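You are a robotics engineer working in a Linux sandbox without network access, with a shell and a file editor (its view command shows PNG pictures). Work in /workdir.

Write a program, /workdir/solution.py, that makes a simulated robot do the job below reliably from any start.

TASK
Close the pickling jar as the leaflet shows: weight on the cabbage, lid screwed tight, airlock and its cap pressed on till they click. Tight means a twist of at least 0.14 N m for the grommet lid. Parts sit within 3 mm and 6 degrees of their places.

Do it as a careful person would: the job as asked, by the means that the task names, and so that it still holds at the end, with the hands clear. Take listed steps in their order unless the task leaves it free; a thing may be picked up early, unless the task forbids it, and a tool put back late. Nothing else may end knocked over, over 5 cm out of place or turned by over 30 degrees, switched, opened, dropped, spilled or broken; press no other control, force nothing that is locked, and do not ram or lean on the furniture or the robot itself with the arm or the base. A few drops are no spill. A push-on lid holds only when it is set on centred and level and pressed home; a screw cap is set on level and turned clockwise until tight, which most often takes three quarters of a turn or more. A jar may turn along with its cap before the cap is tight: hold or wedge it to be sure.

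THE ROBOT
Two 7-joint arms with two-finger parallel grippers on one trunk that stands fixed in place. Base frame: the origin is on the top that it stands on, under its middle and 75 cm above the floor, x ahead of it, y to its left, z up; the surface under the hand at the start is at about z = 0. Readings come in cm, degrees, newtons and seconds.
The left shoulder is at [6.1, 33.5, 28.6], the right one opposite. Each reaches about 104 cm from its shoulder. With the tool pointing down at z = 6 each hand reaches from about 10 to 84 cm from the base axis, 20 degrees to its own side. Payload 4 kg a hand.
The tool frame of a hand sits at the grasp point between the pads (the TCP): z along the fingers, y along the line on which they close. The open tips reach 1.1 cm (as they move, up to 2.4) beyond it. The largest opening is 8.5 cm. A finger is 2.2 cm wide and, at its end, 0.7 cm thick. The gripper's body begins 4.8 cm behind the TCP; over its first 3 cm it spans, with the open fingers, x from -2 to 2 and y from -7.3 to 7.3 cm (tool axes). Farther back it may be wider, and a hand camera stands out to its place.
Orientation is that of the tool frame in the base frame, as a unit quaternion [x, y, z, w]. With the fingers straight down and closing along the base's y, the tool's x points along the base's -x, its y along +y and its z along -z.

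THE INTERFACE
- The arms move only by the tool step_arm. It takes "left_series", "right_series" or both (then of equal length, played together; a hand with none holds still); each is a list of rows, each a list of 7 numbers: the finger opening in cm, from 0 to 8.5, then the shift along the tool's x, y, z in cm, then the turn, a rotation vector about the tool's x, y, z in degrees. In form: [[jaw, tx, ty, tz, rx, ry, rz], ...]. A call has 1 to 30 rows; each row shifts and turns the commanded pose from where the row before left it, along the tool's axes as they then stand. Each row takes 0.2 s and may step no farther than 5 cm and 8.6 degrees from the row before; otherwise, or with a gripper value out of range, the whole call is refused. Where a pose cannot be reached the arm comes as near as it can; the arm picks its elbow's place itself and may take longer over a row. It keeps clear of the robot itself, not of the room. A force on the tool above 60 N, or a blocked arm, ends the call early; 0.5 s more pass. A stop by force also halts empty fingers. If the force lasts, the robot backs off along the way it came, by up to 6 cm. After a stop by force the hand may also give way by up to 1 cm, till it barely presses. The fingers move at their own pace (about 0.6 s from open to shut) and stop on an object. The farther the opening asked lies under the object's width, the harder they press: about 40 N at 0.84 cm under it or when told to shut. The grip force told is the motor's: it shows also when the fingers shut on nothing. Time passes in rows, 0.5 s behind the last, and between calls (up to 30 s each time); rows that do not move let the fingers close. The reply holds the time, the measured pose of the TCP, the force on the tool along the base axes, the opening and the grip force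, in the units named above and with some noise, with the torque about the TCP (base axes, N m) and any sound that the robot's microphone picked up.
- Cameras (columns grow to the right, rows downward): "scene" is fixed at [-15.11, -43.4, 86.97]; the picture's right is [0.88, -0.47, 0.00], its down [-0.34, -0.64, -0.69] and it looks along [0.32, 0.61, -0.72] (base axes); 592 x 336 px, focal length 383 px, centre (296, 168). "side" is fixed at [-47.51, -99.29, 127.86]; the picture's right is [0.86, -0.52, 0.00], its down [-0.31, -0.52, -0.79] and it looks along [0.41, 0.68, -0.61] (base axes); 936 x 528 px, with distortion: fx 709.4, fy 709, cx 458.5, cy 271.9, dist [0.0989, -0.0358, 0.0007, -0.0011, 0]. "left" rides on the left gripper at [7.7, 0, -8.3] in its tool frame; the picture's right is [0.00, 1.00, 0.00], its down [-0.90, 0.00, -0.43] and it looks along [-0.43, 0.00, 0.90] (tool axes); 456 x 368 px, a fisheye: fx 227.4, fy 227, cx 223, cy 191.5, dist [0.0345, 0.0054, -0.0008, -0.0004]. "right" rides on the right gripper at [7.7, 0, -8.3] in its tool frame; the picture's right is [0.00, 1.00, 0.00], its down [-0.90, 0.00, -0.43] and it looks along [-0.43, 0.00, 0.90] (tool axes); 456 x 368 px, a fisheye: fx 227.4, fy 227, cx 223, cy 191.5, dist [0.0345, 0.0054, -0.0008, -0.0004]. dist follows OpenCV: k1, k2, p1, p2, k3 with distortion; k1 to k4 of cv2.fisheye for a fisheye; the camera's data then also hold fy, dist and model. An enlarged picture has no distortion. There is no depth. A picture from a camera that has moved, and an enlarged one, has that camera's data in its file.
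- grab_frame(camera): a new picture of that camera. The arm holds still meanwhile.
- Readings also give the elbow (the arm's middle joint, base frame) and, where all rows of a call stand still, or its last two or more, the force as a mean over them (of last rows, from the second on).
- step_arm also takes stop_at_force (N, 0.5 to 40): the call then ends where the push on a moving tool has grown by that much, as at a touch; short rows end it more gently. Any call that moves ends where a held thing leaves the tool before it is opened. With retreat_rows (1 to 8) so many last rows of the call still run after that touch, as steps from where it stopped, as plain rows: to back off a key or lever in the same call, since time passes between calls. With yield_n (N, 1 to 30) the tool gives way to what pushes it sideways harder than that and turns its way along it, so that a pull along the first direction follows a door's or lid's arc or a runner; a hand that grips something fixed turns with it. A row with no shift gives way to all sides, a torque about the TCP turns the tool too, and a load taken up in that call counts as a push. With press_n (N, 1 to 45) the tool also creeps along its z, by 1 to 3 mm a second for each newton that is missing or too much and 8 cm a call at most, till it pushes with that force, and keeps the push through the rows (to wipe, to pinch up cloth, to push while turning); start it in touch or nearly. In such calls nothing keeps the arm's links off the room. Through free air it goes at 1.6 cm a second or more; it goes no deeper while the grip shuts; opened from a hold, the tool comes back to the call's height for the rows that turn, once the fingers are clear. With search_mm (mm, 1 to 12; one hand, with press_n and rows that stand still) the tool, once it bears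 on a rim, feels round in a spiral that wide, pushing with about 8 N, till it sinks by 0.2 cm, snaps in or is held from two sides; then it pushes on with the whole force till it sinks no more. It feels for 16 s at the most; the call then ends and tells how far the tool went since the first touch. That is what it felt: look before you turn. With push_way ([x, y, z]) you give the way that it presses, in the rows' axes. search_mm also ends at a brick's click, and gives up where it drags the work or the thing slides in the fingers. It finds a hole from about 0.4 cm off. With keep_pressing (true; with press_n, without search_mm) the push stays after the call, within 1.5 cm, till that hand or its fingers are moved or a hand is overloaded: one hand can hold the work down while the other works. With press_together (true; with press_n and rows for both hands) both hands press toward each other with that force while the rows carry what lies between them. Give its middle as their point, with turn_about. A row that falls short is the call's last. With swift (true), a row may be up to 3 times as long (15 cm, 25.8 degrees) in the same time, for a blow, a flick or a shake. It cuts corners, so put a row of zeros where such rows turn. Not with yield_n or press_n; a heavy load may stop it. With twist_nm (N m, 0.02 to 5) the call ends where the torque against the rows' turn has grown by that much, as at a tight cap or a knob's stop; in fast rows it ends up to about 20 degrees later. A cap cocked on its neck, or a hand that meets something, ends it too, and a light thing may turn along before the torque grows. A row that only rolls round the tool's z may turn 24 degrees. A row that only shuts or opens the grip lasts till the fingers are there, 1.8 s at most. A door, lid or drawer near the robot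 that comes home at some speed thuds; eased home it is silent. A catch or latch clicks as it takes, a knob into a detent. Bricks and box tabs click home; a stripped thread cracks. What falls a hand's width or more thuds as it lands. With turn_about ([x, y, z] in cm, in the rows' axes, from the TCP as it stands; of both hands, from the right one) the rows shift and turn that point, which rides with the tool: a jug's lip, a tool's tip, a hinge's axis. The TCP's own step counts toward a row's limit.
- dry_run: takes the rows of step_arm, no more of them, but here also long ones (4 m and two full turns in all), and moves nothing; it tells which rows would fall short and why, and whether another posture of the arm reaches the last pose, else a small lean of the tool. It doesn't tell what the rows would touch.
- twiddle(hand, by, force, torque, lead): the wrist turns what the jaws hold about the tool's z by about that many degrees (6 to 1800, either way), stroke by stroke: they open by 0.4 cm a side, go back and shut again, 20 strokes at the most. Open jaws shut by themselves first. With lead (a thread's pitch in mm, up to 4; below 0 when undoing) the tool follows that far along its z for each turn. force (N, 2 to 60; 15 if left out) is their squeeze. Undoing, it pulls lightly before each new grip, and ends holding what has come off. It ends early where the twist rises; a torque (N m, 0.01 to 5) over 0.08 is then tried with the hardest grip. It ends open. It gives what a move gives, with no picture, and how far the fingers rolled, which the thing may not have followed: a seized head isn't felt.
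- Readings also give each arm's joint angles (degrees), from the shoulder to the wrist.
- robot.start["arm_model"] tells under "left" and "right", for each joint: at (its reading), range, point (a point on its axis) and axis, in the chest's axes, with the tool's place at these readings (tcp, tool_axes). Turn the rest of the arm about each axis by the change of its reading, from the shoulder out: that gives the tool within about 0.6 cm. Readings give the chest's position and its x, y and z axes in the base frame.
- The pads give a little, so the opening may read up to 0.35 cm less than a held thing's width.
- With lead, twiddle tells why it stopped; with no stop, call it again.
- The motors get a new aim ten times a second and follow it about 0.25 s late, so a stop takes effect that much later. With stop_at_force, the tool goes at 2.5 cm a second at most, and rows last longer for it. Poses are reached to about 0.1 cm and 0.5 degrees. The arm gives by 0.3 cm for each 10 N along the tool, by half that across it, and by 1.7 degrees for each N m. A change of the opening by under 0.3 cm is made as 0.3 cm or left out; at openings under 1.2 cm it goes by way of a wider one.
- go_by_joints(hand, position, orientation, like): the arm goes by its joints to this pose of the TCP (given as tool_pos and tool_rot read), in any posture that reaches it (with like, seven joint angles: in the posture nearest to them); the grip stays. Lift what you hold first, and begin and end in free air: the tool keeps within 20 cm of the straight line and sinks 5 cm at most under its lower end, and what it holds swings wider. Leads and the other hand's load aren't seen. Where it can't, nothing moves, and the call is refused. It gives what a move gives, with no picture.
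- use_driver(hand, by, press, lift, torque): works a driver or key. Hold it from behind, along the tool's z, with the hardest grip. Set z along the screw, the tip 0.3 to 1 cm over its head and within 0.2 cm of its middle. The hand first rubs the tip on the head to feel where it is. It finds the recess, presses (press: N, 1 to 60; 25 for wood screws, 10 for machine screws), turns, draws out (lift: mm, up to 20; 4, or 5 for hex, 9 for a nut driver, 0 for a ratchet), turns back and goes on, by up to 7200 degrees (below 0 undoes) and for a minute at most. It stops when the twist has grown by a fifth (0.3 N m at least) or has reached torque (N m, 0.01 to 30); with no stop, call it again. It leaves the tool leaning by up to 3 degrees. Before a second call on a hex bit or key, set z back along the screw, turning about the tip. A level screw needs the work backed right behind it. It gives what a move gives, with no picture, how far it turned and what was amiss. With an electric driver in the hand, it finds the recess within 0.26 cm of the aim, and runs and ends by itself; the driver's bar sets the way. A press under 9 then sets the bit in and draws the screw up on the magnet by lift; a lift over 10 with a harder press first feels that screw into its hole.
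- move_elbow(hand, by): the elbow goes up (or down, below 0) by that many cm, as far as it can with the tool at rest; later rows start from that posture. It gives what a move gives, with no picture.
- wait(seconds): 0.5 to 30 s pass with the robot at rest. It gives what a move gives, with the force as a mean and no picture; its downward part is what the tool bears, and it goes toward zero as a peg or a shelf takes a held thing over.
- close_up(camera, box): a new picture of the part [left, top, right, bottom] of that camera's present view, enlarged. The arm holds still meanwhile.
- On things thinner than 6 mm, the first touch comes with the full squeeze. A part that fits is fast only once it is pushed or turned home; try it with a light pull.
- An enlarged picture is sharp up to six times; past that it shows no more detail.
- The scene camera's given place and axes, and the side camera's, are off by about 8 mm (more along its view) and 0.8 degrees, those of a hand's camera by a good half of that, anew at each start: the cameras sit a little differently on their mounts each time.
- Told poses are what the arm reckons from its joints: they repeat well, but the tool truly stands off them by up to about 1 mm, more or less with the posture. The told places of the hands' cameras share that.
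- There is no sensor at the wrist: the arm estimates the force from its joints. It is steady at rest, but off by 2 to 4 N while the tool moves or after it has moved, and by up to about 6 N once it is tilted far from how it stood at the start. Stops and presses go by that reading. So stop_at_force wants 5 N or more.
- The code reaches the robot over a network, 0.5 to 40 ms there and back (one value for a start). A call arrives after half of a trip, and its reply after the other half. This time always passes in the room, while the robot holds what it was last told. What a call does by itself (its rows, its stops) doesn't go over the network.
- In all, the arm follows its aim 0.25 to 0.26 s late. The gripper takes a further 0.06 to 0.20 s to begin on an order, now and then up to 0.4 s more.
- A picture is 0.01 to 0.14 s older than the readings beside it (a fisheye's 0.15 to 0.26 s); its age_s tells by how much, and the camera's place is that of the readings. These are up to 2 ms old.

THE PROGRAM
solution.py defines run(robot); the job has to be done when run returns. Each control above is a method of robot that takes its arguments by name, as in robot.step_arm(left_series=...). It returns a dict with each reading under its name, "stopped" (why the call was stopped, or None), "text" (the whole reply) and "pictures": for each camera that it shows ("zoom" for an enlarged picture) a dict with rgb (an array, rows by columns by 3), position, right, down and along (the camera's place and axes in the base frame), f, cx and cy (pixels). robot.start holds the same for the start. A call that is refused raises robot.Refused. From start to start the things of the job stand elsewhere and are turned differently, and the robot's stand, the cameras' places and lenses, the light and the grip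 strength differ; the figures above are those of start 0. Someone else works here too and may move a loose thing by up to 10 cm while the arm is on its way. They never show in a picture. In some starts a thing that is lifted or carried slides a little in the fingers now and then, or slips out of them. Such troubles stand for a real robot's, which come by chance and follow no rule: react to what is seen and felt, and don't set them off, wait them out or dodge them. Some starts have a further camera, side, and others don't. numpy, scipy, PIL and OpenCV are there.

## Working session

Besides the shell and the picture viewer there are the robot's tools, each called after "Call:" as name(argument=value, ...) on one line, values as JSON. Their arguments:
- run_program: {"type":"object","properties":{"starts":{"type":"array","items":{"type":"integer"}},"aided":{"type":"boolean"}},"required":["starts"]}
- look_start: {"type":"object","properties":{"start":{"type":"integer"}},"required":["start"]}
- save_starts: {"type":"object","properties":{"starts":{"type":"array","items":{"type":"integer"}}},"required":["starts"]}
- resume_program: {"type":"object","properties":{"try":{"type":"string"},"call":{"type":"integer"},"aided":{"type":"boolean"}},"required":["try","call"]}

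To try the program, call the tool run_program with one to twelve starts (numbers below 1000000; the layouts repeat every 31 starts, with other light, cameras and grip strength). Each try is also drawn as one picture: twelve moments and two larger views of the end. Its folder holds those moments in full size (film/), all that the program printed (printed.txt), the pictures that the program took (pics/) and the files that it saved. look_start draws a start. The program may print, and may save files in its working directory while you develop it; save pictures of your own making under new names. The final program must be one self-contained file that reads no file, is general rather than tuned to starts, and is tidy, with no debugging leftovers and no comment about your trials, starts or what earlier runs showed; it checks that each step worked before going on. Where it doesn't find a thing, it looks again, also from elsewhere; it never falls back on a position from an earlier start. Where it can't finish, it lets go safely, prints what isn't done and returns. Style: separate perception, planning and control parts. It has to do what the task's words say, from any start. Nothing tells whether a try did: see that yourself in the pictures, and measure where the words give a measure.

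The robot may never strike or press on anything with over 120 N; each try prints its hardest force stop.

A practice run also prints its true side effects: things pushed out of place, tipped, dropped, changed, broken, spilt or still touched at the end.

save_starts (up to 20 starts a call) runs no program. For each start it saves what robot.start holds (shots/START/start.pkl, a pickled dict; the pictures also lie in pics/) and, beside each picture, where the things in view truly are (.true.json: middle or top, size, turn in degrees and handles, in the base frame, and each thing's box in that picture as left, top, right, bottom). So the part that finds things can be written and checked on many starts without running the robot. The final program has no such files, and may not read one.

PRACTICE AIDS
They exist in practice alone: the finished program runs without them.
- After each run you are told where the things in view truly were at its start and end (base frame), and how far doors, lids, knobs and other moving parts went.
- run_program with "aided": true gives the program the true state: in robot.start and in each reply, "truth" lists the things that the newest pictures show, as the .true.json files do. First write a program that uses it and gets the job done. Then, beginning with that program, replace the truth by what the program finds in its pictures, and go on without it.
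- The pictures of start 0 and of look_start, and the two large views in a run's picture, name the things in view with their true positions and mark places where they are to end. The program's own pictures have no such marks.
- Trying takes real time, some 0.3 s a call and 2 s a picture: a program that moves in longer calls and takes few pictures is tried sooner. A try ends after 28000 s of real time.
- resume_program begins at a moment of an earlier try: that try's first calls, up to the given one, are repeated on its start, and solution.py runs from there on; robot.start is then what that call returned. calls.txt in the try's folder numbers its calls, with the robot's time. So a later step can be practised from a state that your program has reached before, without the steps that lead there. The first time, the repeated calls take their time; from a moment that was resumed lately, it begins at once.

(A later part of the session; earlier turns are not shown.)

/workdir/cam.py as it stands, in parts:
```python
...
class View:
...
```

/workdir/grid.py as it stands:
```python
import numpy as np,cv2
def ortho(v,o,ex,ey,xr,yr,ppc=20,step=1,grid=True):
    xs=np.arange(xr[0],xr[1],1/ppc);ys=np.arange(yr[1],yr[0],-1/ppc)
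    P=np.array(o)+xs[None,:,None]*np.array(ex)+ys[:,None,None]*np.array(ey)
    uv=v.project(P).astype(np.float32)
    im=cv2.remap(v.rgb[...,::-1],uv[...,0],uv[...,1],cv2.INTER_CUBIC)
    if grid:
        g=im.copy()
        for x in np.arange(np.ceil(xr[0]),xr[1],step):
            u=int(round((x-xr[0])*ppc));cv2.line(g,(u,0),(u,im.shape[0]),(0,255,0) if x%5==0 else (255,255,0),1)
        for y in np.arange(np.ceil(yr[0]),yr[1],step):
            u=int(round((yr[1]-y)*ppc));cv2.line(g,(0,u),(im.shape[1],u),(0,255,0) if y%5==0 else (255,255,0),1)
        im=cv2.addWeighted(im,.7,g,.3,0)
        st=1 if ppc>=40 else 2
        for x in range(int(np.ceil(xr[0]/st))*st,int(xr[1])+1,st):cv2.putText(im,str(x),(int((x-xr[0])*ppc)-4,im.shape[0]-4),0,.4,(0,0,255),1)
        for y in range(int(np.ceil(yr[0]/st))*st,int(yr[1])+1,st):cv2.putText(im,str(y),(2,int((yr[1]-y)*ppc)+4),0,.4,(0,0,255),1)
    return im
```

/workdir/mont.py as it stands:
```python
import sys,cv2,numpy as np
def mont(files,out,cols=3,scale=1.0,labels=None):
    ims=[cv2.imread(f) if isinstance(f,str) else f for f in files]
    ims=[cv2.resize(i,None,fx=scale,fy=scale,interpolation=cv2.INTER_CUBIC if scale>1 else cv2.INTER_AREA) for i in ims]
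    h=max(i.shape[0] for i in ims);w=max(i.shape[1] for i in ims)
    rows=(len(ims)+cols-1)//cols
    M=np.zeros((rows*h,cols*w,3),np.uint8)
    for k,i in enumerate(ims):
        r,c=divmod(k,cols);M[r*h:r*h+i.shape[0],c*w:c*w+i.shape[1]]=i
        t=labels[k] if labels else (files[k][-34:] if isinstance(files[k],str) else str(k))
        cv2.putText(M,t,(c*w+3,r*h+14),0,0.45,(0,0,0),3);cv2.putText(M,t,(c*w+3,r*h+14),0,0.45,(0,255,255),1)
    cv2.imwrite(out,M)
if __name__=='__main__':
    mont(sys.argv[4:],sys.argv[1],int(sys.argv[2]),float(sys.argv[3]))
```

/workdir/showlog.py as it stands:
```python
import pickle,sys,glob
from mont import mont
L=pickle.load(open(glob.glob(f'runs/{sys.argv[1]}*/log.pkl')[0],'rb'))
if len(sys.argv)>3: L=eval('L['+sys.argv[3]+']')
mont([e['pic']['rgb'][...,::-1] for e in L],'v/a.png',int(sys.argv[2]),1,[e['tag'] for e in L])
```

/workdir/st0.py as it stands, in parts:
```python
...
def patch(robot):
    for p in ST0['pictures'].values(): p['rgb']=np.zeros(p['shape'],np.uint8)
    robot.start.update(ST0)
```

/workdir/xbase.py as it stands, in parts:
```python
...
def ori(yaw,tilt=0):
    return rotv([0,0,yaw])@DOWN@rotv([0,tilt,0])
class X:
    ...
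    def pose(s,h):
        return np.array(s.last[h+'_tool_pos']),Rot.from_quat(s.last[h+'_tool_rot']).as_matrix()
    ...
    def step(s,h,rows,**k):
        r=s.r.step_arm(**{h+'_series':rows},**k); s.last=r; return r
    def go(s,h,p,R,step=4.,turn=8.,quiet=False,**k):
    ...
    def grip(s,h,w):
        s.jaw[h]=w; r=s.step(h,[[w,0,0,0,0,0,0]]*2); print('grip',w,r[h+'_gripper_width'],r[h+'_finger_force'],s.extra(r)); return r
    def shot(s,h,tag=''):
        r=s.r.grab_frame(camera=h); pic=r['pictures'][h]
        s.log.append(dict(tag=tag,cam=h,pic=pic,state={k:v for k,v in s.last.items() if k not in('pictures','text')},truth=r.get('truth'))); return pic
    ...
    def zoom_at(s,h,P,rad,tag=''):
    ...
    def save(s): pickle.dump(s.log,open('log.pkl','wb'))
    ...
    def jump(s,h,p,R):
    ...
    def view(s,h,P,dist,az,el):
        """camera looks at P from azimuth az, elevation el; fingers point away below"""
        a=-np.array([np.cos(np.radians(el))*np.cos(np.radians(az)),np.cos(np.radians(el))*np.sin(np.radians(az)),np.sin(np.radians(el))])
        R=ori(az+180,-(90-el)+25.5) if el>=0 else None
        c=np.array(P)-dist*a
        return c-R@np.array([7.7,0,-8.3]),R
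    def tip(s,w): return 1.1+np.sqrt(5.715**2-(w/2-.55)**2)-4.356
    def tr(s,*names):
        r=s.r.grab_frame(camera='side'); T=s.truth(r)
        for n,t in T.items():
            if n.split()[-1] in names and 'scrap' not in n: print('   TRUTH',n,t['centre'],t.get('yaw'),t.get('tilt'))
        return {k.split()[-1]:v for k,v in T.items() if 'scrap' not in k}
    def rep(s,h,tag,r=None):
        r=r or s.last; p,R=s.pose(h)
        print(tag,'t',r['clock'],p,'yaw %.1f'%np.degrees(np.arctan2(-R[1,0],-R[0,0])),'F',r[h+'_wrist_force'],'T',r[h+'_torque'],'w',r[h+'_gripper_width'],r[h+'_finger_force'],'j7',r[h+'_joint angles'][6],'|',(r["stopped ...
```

View /workdir/v/a.png

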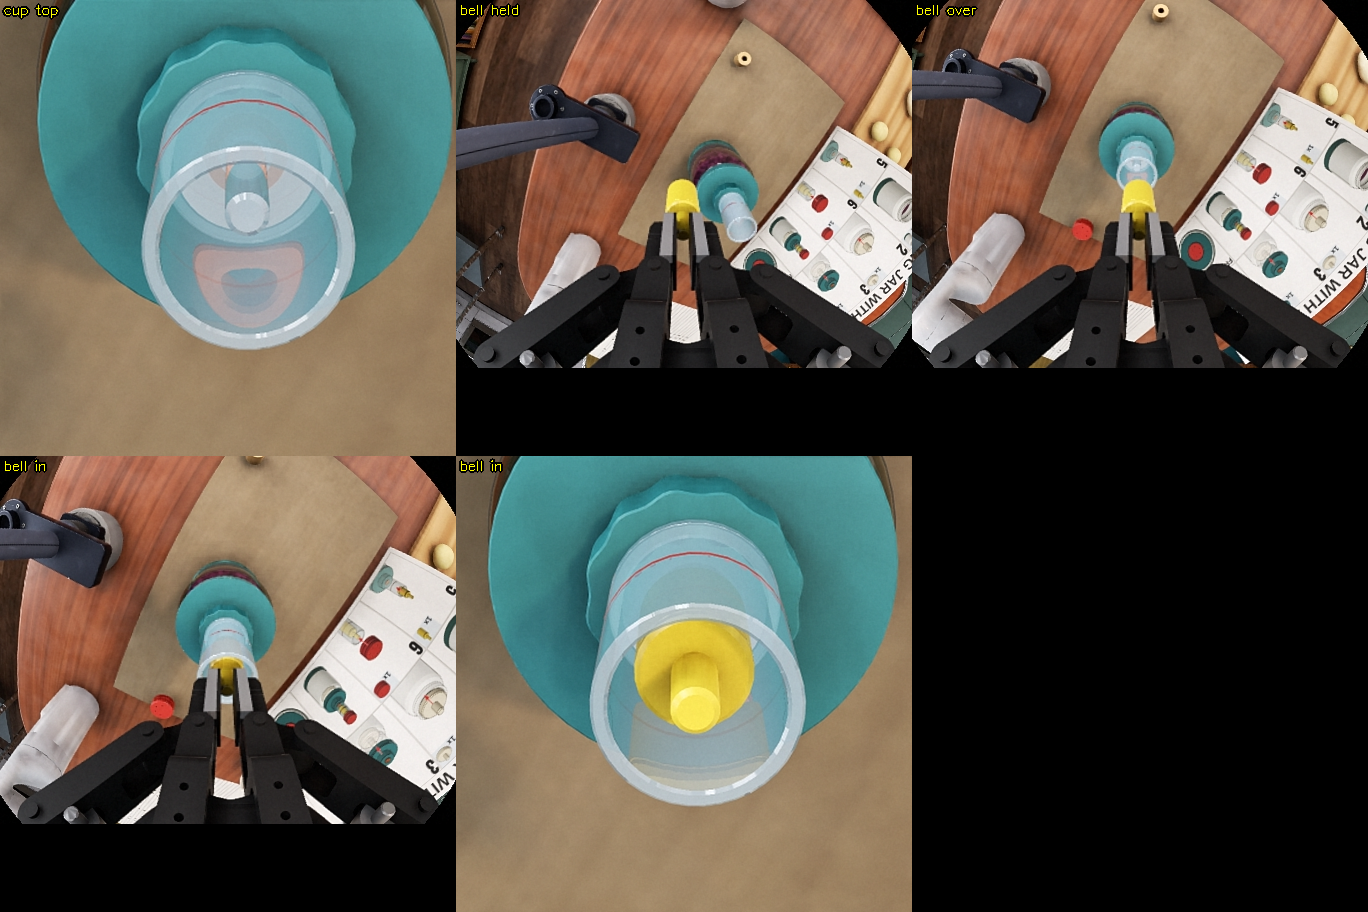

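View /workdir/start0/pics/000_side.png

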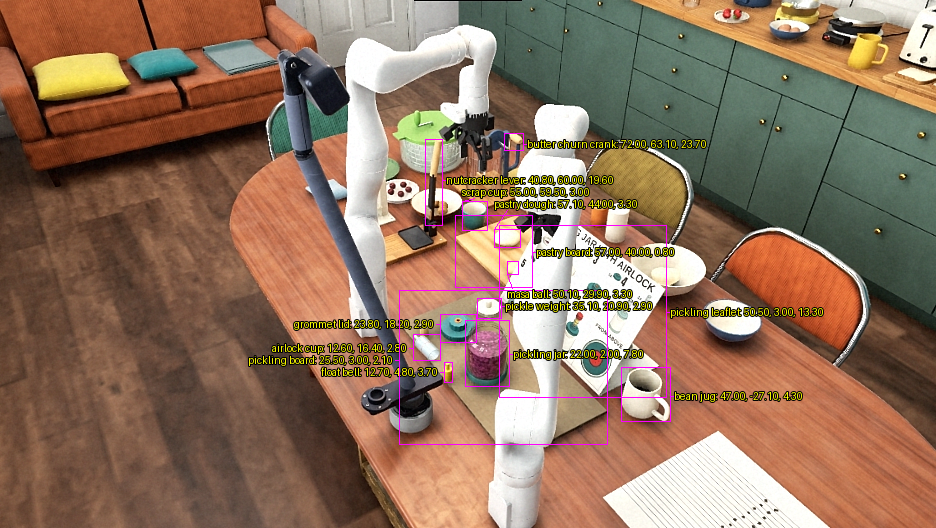

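```bash
cd /workdir && cat > e1.py <<'E'
def run(robot):
    patch(robot)
    x=X(robot); h='right'; x.jaw[h]=6; x.last=robot.wait(seconds=.5)
    T=x.tr('cap','cup','bell'); J=np.array(T['cup']['centre']); C=np.array(T['cap']['centre'])
    R=ori(150)
    x.go(h,[*C[:2],14],R); x.zoom_at(h,C,4,'cap near')
    x.go(h,[*C[:2],1.1+0.5+x.tip(4.2)],R); x.grip(h,3.9); x.shot(h,'gripped'); x.go(h,[*C[:2],35],R); x.tr('cap')
    p,R=x.pose(h); x.zoom_at(h,p+R@[0,0,1],4,'held')
    R=ori(-60); x.jump(h,[*J[:2],36],R); x.go(h,[*J[:2],26.5],R); x.tr('cap');x.shot(h,'over')
    x.go(h,[*J[:2],23],R,step=.15,stop_at_force=6); x.rep(h,'touch'); x.tr('cap','cup')
    for f in(12,20,30,40):
        r=x.step(h,[[3.9,0,0,0,0,0,0]]*8,press_n=f); x.rep(h,'press%d'%f); x.tr('cap','cup')
        if 'heard' in r['text']: break
    x.step(h,[[3.9,0,0,0,0,0,0]]*12,press_n=3); x.rep(h,'unload')
    x.grip(h,6); x.rep(h,'open'); p,R=x.pose(h); x.go(h,p+[0,0,8],R); x.tr('cap','cup','bell','lid','jar','weight')
    x.zoom_at(h,[*J[:2],22],4,'end'); x.zoom_at('side',[*J[:2],18],12,'end')
    x.save()
E
cat kin.py xbase.py st0.py e1.py > solution.py
```

```text
(no output)
```

Call:
resume_program(try="013_start0", call=204, aided=true)

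```text
start 0: the program ran to its end; ended at 366 s after 30 calls; force stops 0; side effects: none; picture: runs/014_start0/film.png
truly, at the start (base frame, cm): pickling jar middle [22.0, 2.0, 7.8], turned -90.0 degrees; pickle weight middle [35.1, 20.9, 2.9], turned 92.0 degrees; float bell middle [12.7, 4.8, 3.7], turned -115.0 degrees; grommet lid middle [23.8, 18.2, 2.9], turned -10.0 degrees; airlock cup middle [12.6, 16.4, 2.8], turned -85.0 degrees; vent cap middle [22.2, -21.1, 2.1], turned 43.0 degrees; nutcracker lever middle [40.8, 60.0, 19.6], turned to -95.0 degrees (shut -95.0, open 0.0); pickling leaflet middle [50.5, 3.0, 13.3], turned -90.0 degrees; pickling board middle [25.5, 3.0, 2.1], turned -90.0 degrees; masa ball middle [50.1, 29.9, 3.3]; pastry dough middle [57.1, 44.0, 3.3]; pastry board middle [57.0, 40.0, 0.8], turned 180.0 degrees; masa ball middle [59.1, 28.9, 3.3]; butter churn crank middle [72.0, 63.1, 23.7], turned to -0.0 degrees (shut 0.0, open 360.0); scrap cup middle [55.0, 59.5, 3.0], turned 180.0 degrees; bean jug middle [47.0, -27.1, 4.3], turned -90.0 degrees
truly, at the end (base frame, cm): pickling jar middle [22.1, 2.0, 7.8], turned 127.0 degrees; pickle weight middle [22.1, 2.0, 12.1], turned -52.0 degrees; float bell middle [22.1, 2.1, 20.7], turned -113.0 degrees; grommet lid middle [22.1, 2.1, 15.1], turned 27.0 degrees; airlock cup middle [22.1, 2.1, 18.7], turned -56.0 degrees; vent cap middle [22.2, -21.1, 2.1], turned 43.0 degrees; nutcracker lever middle [40.8, 60.0, 19.6], turned to -95.0 degrees (shut -95.0, open 0.0); pickling board middle [25.5, 3.0, 2.1], turned -90.0 degrees; pickling leaflet middle [50.5, 3.0, 13.3], turned -90.0 degrees; nutcracker middle [28.5, 60.0, 3.4], turned -90.0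 degrees; cherry stoner plunger middle [27.0, 79.0, 18.7], slid to -0.0 (shut 0.0, open 3.4); masa ball middle [50.1, 29.9, 3.3]; pastry dough middle [57.1, 44.0, 3.3]; scrap cup middle [55.0, 59.5, 3.0], turned 180.0 degrees; pastry board middle [57.0, 40.0, 0.8], turned 180.0 degrees; bean jug middle [47.0, -27.1, 4.3], turned -90.0 degrees
truly, parts that move: nutcracker lever turns from -95 (shut) to 0 (open) degrees: -95 at the start, -95 to -95 on the way, -95 at the end; butter churn crank turns from 0 (shut) to 360 (open) degrees: -0 at the start, -0 to -0 on the way, -0 at the end; cherry stoner plunger slides from 0 (shut) to 34 (open) mm: -0 at the start, -0 to -0 on the way, -0 at the end
 of reach, approached as far as the arm can: row 2 (row 2: joint 4 at its end (1 is at the shoulder); short by 3.1 cm and 0.0 degrees)']
grip 3.9 3.96 0.2 []
go right [ 22.2 -21.1  35. ] err [-0.07 -0.12  0.04] [0.17 0.19 0.02] None [-14.7, -19.6, -31.8, 110.6, -10.2, 86.1, -44.9] F [0.4, -0.2, -0.3] []
   TRUTH vent cap [22.2, -21.1, 2.1] 43.0 0
jump right [22.1  2.  36. ] err [ 0.02  0.04 -0.01] [0.06 0.1  0.  ] dq [-2.91  0.16 -3.2  -0.1   0.4   0.04 -0.26] [65. 10.  0. 86.  0. 84. 55.] dt 5.9  []
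go right [22.1  2.  26.5] err [-0.01 -0.02  0.04] [0.06 0.1  0.1 ] None [61.5, 13.2, -4.3, 99.4, 0.9, 67.5, 53.9] F [0.4, 1.0, 0.7] []
   TRUTH vent cap [22.2, -21.1, 2.1] 43.0 0
go right [22.1  2.  23. ] err [ 0.01 -0.03 -0.09] [0.21 0.14 0.1 ] None [61.3, 15.4, -4.6, 103.7, 1.2, 61.0, 53.6] F [1.3, 0.9, 2.4] []
touch t 351.8 [22.11  1.97 22.91] yaw -60.1 F [1.3, 0.9, 2.4] T [-0.15, 0.23, -0.16] w 3.96 0.1 j7 53.6 |  []
   TRUTH airlock cup [22.1, 2.0, 18.7] -56.0 0
   TRUTH vent cap [22.2, -21.1, 2.1] 43.0 0
press12 t 354.0 [22.07  1.98 20.38] yaw -60.1 F [0.2, 0.3, 0.8] T [-0.18, 0.06, -0.1] w 3.96 0.1 j7 53.3 |  []
   TRUTH airlock cup [22.1, 2.0, 18.7] -56.0 0
   TRUTH vent cap [22.2, -21.1, 2.1] 43.0 0
press20 t 356.2 [22.19  2.07 19.26] yaw -60.1 F [-1.7, -3.7, 19.5] T [0.01, -0.23, -0.14] w 3.96 0.1 j7 52.3 |  []
   TRUTH airlock cup [22.1, 2.0, 18.7] -56.0 0
   TRUTH vent cap [22.2, -21.1, 2.1] 43.0 0
press30 t 358.4 [22.1   2.11 18.86] yaw -59.9 F [-4.6, -5.4, 29.7] T [-0.15, 0.05, -0.12] w 4.32 16.6 j7 53.2 |  []
   TRUTH airlock cup [22.1, 2.1, 18.7] -56.0 0
   TRUTH vent cap [22.2, -21.1, 2.1] 43.0 0
press40 t 360.6 [22.11  2.13 18.85] yaw -59.9 F [-5.6, -7.8, 40.2] T [-0.28, 0.12, -0.12] w 4.32 16.9 j7 53.1 |  []
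   TRUTH airlock cup [22.1, 2.1, 18.7] -56.0 0
   TRUTH vent cap [22.2, -21.1, 2.1] 43.0 0
unload t 363.6 [22.12  2.1  18.86] yaw -59.8 F [-2.4, 2.1, 4.2] T [0.06, -0.11, -0.08] w 4.28 16.4 j7 53.0 |  []
grip 6 6.05 0.1 []
open t 364.7 [22.17  1.95 18.79] yaw -59.8 F [-0.4, -0.1, 1.2] T [-0.04, -0.05, -0.2] w 6.05 0.1 j7 53.2 |  []
go right [22.17  1.95 26.79] err [-0.12  0.07  0.02] [0. 0. 0.] None [59.9, 13.0, -6.4, 99.2, 1.4, 67.6, 53.5] F [-0.3, 0.6, 1.0] []
   TRUTH pickling jar [22.1, 2.0, 7.8] 127.0 0
   TRUTH pickle weight [22.1, 2.0, 12.1] -52.0 0
   TRUTH float bell [22.1, 2.1, 20.7] -113.0 0
   TRUTH grommet lid [22.1, 2.1, 15.1] 27.0 0
   TRUTH airlock cup [22.1, 2.1, 18.7] -56.0 0
   TRUTH vent cap [22.2, -21.1, 2.1] 43.0 0
```

```bash
cd /workdir
cat > e1.py <<'E'
def run(robot):
    x=X(robot); h='right'
    x.jump('left',[15,70,50],ori(90))
    x.jump(h,[16,-3,42],ori(0)); x.shot(h,'top')
    x.jump(h,[22,-20,36],ori(-90,-30)); x.shot(h,'a')
    p,R=x.view(h,[0,0,12],32,-50,30); x.jump(h,p,R); x.shot(h,'b')
    p,R=x.view(h,[0,0,25],40,-60,15); x.jump(h,p,R); x.shot(h,'c')
    x.jump(h,[15,-70,50],ori(-90)); h='left'
    x.jump(h,[18,-5,45],ori(0)); x.shot(h,'top left')
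    p,R=x.view(h,[0,0,15],35,60,25); x.jump(h,p,R); x.shot(h,'d')
    x.zoom_at('side',[0,0,15],25,'side'); x.zoom_at('side',[6,-33,10],20,'side')
    x.save()
E
cat kin.py xbase.py e1.py > solution.py; python3 - <<'E'
import json,glob
for s in (0,9):
    for t in json.load(open(sorted(glob.glob(f'/workdir/shots/{s}/pics/*side.true.json'))[0]))['things']:
        if t['name'] in('vent cap','pickling board','bean jug','nutcracker lever'): print(t)
E
```

```text
{'name': 'vent cap', 'centre': [22.2, -21.1, 2.1], 'size': [4.3, 4.3, 2.0], 'yaw': 43.0, 'tilt': 0, 'foot_top_z': [1.1, 3.1]}
{'name': 'nutcracker lever', 'centre': [40.8, 60.0, 19.6], 'handles': [[42.3, 60.0, 28.8]], 'moves': 'turns', 'axis': [0.0, -1.0, 0.0], 'pivot': [39.3, 60.0, 5.7], 'now': -95.0, 'shut_open': [-95.0, 0.0], 'box': [425, 139, 442, 225]}
{'name': 'pickling board', 'centre': [25.5, 3.0, 2.1], 'size': [52.0, 27.0, 4.1], 'yaw': -90.0, 'tilt': 0, 'foot_top_z': [0.0, 4.1], 'box': [399, 290, 607, 444]}
{'name': 'bean jug', 'centre': [47.0, -27.1, 4.3], 'size': [12.6, 8.4, 8.5], 'yaw': -90.0, 'tilt': 0, 'foot_top_z': [0.0, 8.5], 'handles': [[47.0, -32.7, 5.1]], 'box': [621, 367, 670, 421]}
{'name': 'vent cap', 'centre': [11.2, -48.0, 1.8], 'size': [4.3, 4.3, 2.0], 'yaw': 15.0, 'tilt': 25, 'foot_top_z': [-0.2, 3.8]}
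{'name': 'bean jug', 'centre': [47.0, -67.1, 4.3], 'size': [12.6, 8.4, 8.5], 'yaw': -90.0, 'tilt': 0, 'foot_top_z': [0.0, 8.5], 'handles': [[47.0, -72.7, 5.1]], 'box': [318, 104, 366, 171]}
{'name': 'nutcracker lever', 'centre': [40.8, 20.0, 19.6], 'handles': [[42.2, 20.0, 28.8]], 'moves': 'turns', 'axis': [0.0, -1.0, 0.0], 'pivot': [39.3, 20.0, 5.7], 'now': -95.0, 'shut_open': [-95.0, 0.0]}
```

Call:
run_program(starts=[13], aided=true)

```text
start 13: the program ran to its end; ended at 47 s after 16 calls; force stops 0; side effects: none; picture: runs/015_start13/film.png
truly, at the start (base frame, cm): pickling jar middle [22.0, -3.0, 7.8], turned -90.0 degrees; pickle weight middle [31.2, -19.7, 2.9], turned -164.0 degrees; float bell middle [8.7, -4.2, 1.0], turned 90.0 degrees; grommet lid middle [28.7, 14.4, 2.9], turned 89.0 degrees; airlock cup middle [19.9, 20.8, 2.8], turned -21.0 degrees; vent cap middle [12.5, 5.2, 2.1], turned 12.0 degrees; pickling leaflet middle [50.5, -2.0, 13.3], turned -90.0 degrees; masa ball middle [50.1, 24.9, 3.3]; pickling board middle [25.5, -2.0, 2.1], turned -90.0 degrees; nutcracker lever middle [40.8, 55.0, 19.6], turned to -95.0 degrees (shut -95.0, open 0.0); bean jug middle [47.0, -32.1, 4.3], turned -90.0 degrees; masa ball middle [59.1, 23.9, 3.3]
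truly, at the end (base frame, cm): pickling jar middle [22.0, -3.0, 7.8], turned -90.0 degrees; pickle weight middle [31.2, -19.7, 2.9], turned -164.0 degrees; float bell middle [8.7, -4.2, 1.0], turned 90.0 degrees; grommet lid middle [28.7, 14.4, 2.9], turned 89.0 degrees; airlock cup middle [19.9, 20.8, 2.8], turned -21.0 degrees; vent cap middle [12.5, 5.2, 2.1], turned 12.0 degrees; pickling board middle [25.5, -2.0, 2.1], turned -90.0 degrees
truly, parts that move: nutcracker lever turns from -95 (shut) to 0 (open) degrees: -95 at the start, -95 to -95 on the way, -95 at the end; cherry stoner plunger slides from 0 (shut) to 34 (open) mm: -0 at the start, -0 to -0 on the way, -0 at the end
jump left [15 70 50] err [-0.05  0.   -0.01] [-0.08  0.24  0.16] dq [ 2.68  0.16  4.1  -0.19 -0.9   0.42  1.2 ] [-76.  12.   0.  57.   0. 111. 166.] dt 5.7  []
jump right [16 -3 42] err [-0.05  0.04  0.03] [-0.11 -0.11  0.  ] dq [ -9.88   0.23 -10.    -0.24   0.2   -0.08  -0.  ] [ 72.   0.  -0.  85.  -0.  94. 108.] dt 2.3  []
jump right [ 22 -20  36] err [-0.03 -0.03  0.04] [-0.22  0.34 -0.19] dq [-4.58 -0.21 -4.6  -0.05  0.2  -0.08  0.11] [ 61.   3.  -0. 101.  14. 102.  29.] dt 4.8  []
jump right [ 10.71 -12.77  25.52] err [-0.03 -0.01 -0.06] [-0.19 -0.22 -0.14] dq [-0.98  0.2  -0.2   0.21 -0.02  0.26  0.96] [ 23. -11.   0. 138. -36.  69. -55.] dt 5.0  []
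jump right [ 13.66 -23.66  35.82] err [ 0.03 -0.01  0.05] [-0.08  0.11 -0.18] dq [ 2.12 -0.13  2.1  -0.06  0.26 -0.06 -0.08] [-30.  -8.  -0. 125. -24. 107. -28.] dt 3.0  []
jump right [ 15 -70  50] err [ 0.04  0.05 -0.01] [0.08 0.08 0.16] dq [ 1.54  0.06  2.3   0.02 -0.4   0.12  0.48] [-76.  12.  -0.  57.  -0. 111. 166.] dt 10.5  []
jump left [18 -5 45] err [-0.11  0.01 -0.01] [0.11 0.11 0.  ] dq [-2.12  0.   -2.6   0.01  0.4  -0.12 -0.4 ] [ 73.  12.  -0.  66.  -0. 102. 108.] dt 7.1  []
jump left [10.25 17.75 28.28] err [0.   0.02 0.03] [0.15 0.04 0.07] dq [ 0.72  0.23  0.8  -0.06  0.3  -0.05  0.05] [ -7. -17.   0. 139. -30.  85. -43.] dt 8.3  []
```

```bash
cd /workdir && python3 showlog.py 015 4
```

```text
(no output)
```

View /workdir/v/a.png

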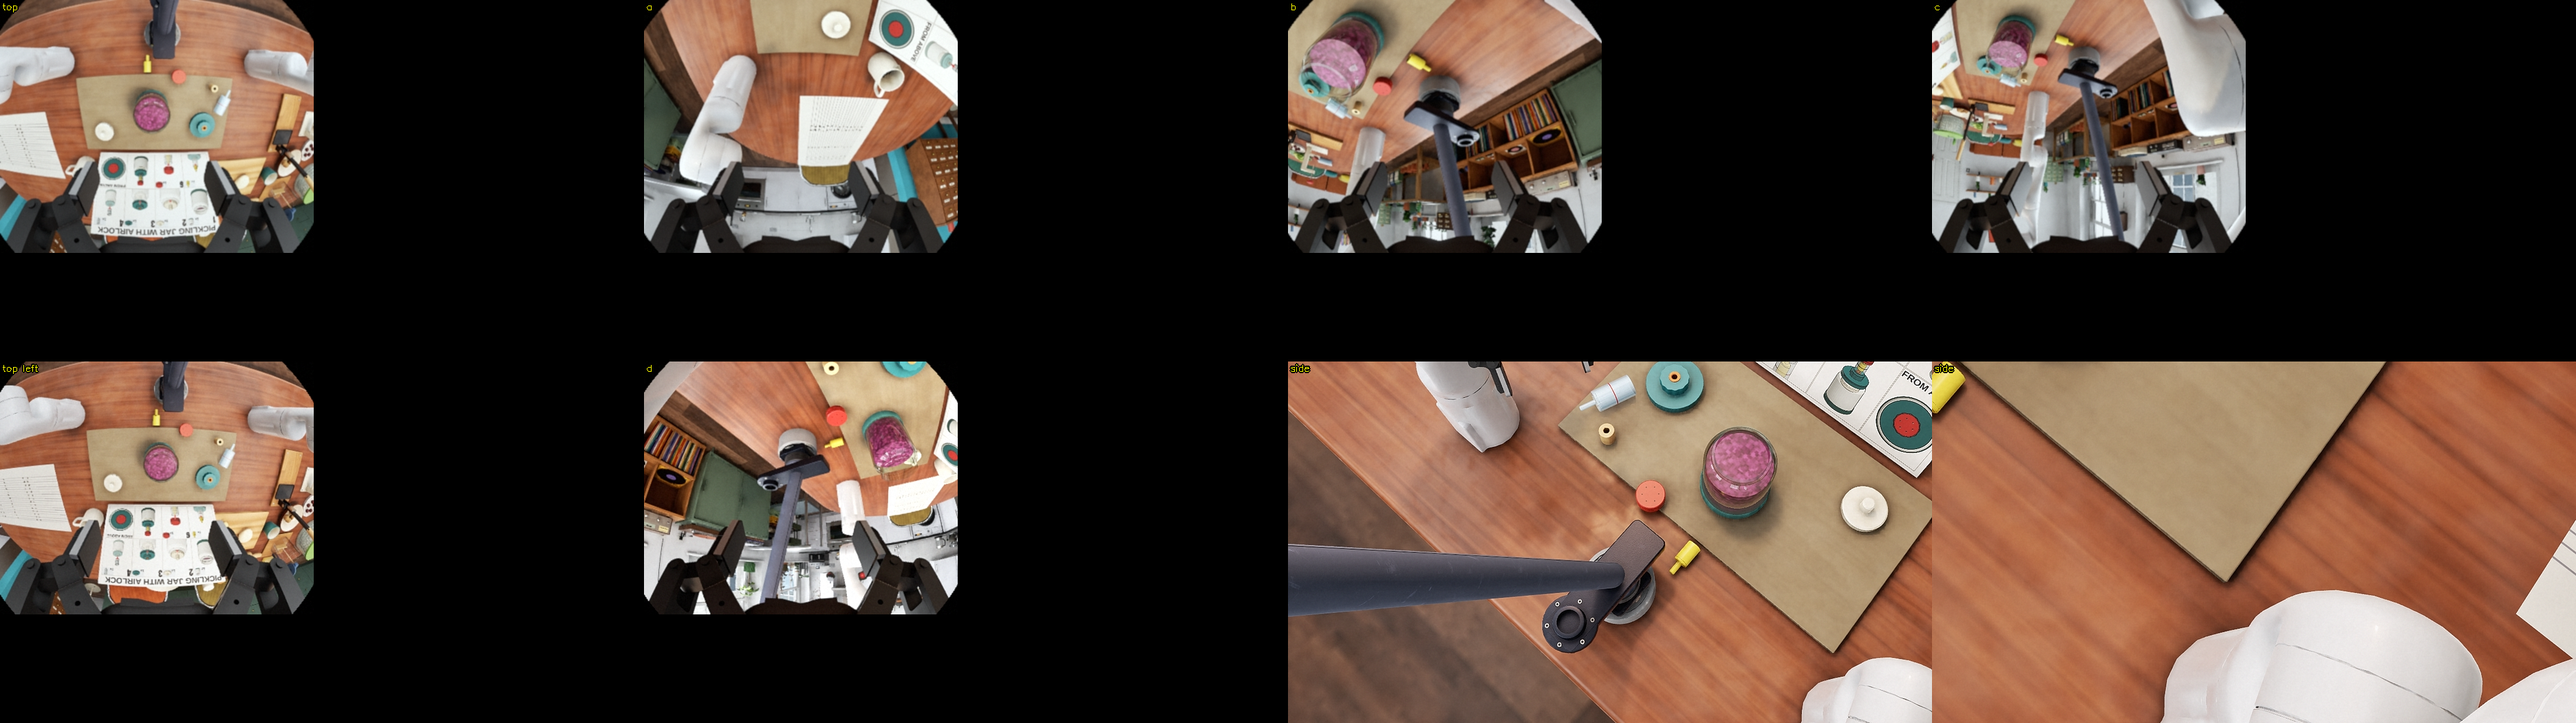

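```bash
cd /workdir && cat > t1.py <<'E'
import pickle,numpy as np,cv2
from cam import *
from grid import ortho
from mont import mont
L=pickle.load(open('runs/015_start13/log.pkl','rb'))
V={e['tag']+str(i):View(e['pic']) for i,e in enumerate(L)}
print(list(V),[v.p for v in V.values()])
ims=[ortho(V['b2'],[0,-2.5,0],[1,0,0],[0,0,1],[-14,12],[-2,24],20),ortho(V['d5'],[0,2.5,0],[1,0,0],[0,0,1],[-14,12],[-2,24],20),ortho(V['c3'],[0,0,0],[1,0,0],[0,0,1],[-26,26],[-2,50],10,2),
ortho(V['side6'],[0,0,10],[1,0,0],[0,1,0],[-14,12],[-13,13],20),ortho(V['top0'],[0,0,10],[1,0,0],[0,1,0],[-14,12],[-13,13],20),ortho(V['top0'],[0,0,1],[1,0,0],[0,1,0],[-10,16],[-13,13],20)]
mont(ims,'v/a.png',3,1)
E
python3 t1.py
```

```text
['top0', 'a1', 'b2', 'c3', 'top left4', 'd5', 'side6', 'side7'] [array([ 8.28, -2.96, 50.26]), array([21.97, -9.21, 39.42]), array([ 17.8 , -21.22,  27.86]), array([ 19.4 , -33.44,  35.37]), array([10.2 , -4.91, 53.28]), array([15.9 , 27.5 , 29.76]), array([ -6.98, -17.01,  96.58]), array([ -6.98, -17.01,  96.58])]
```

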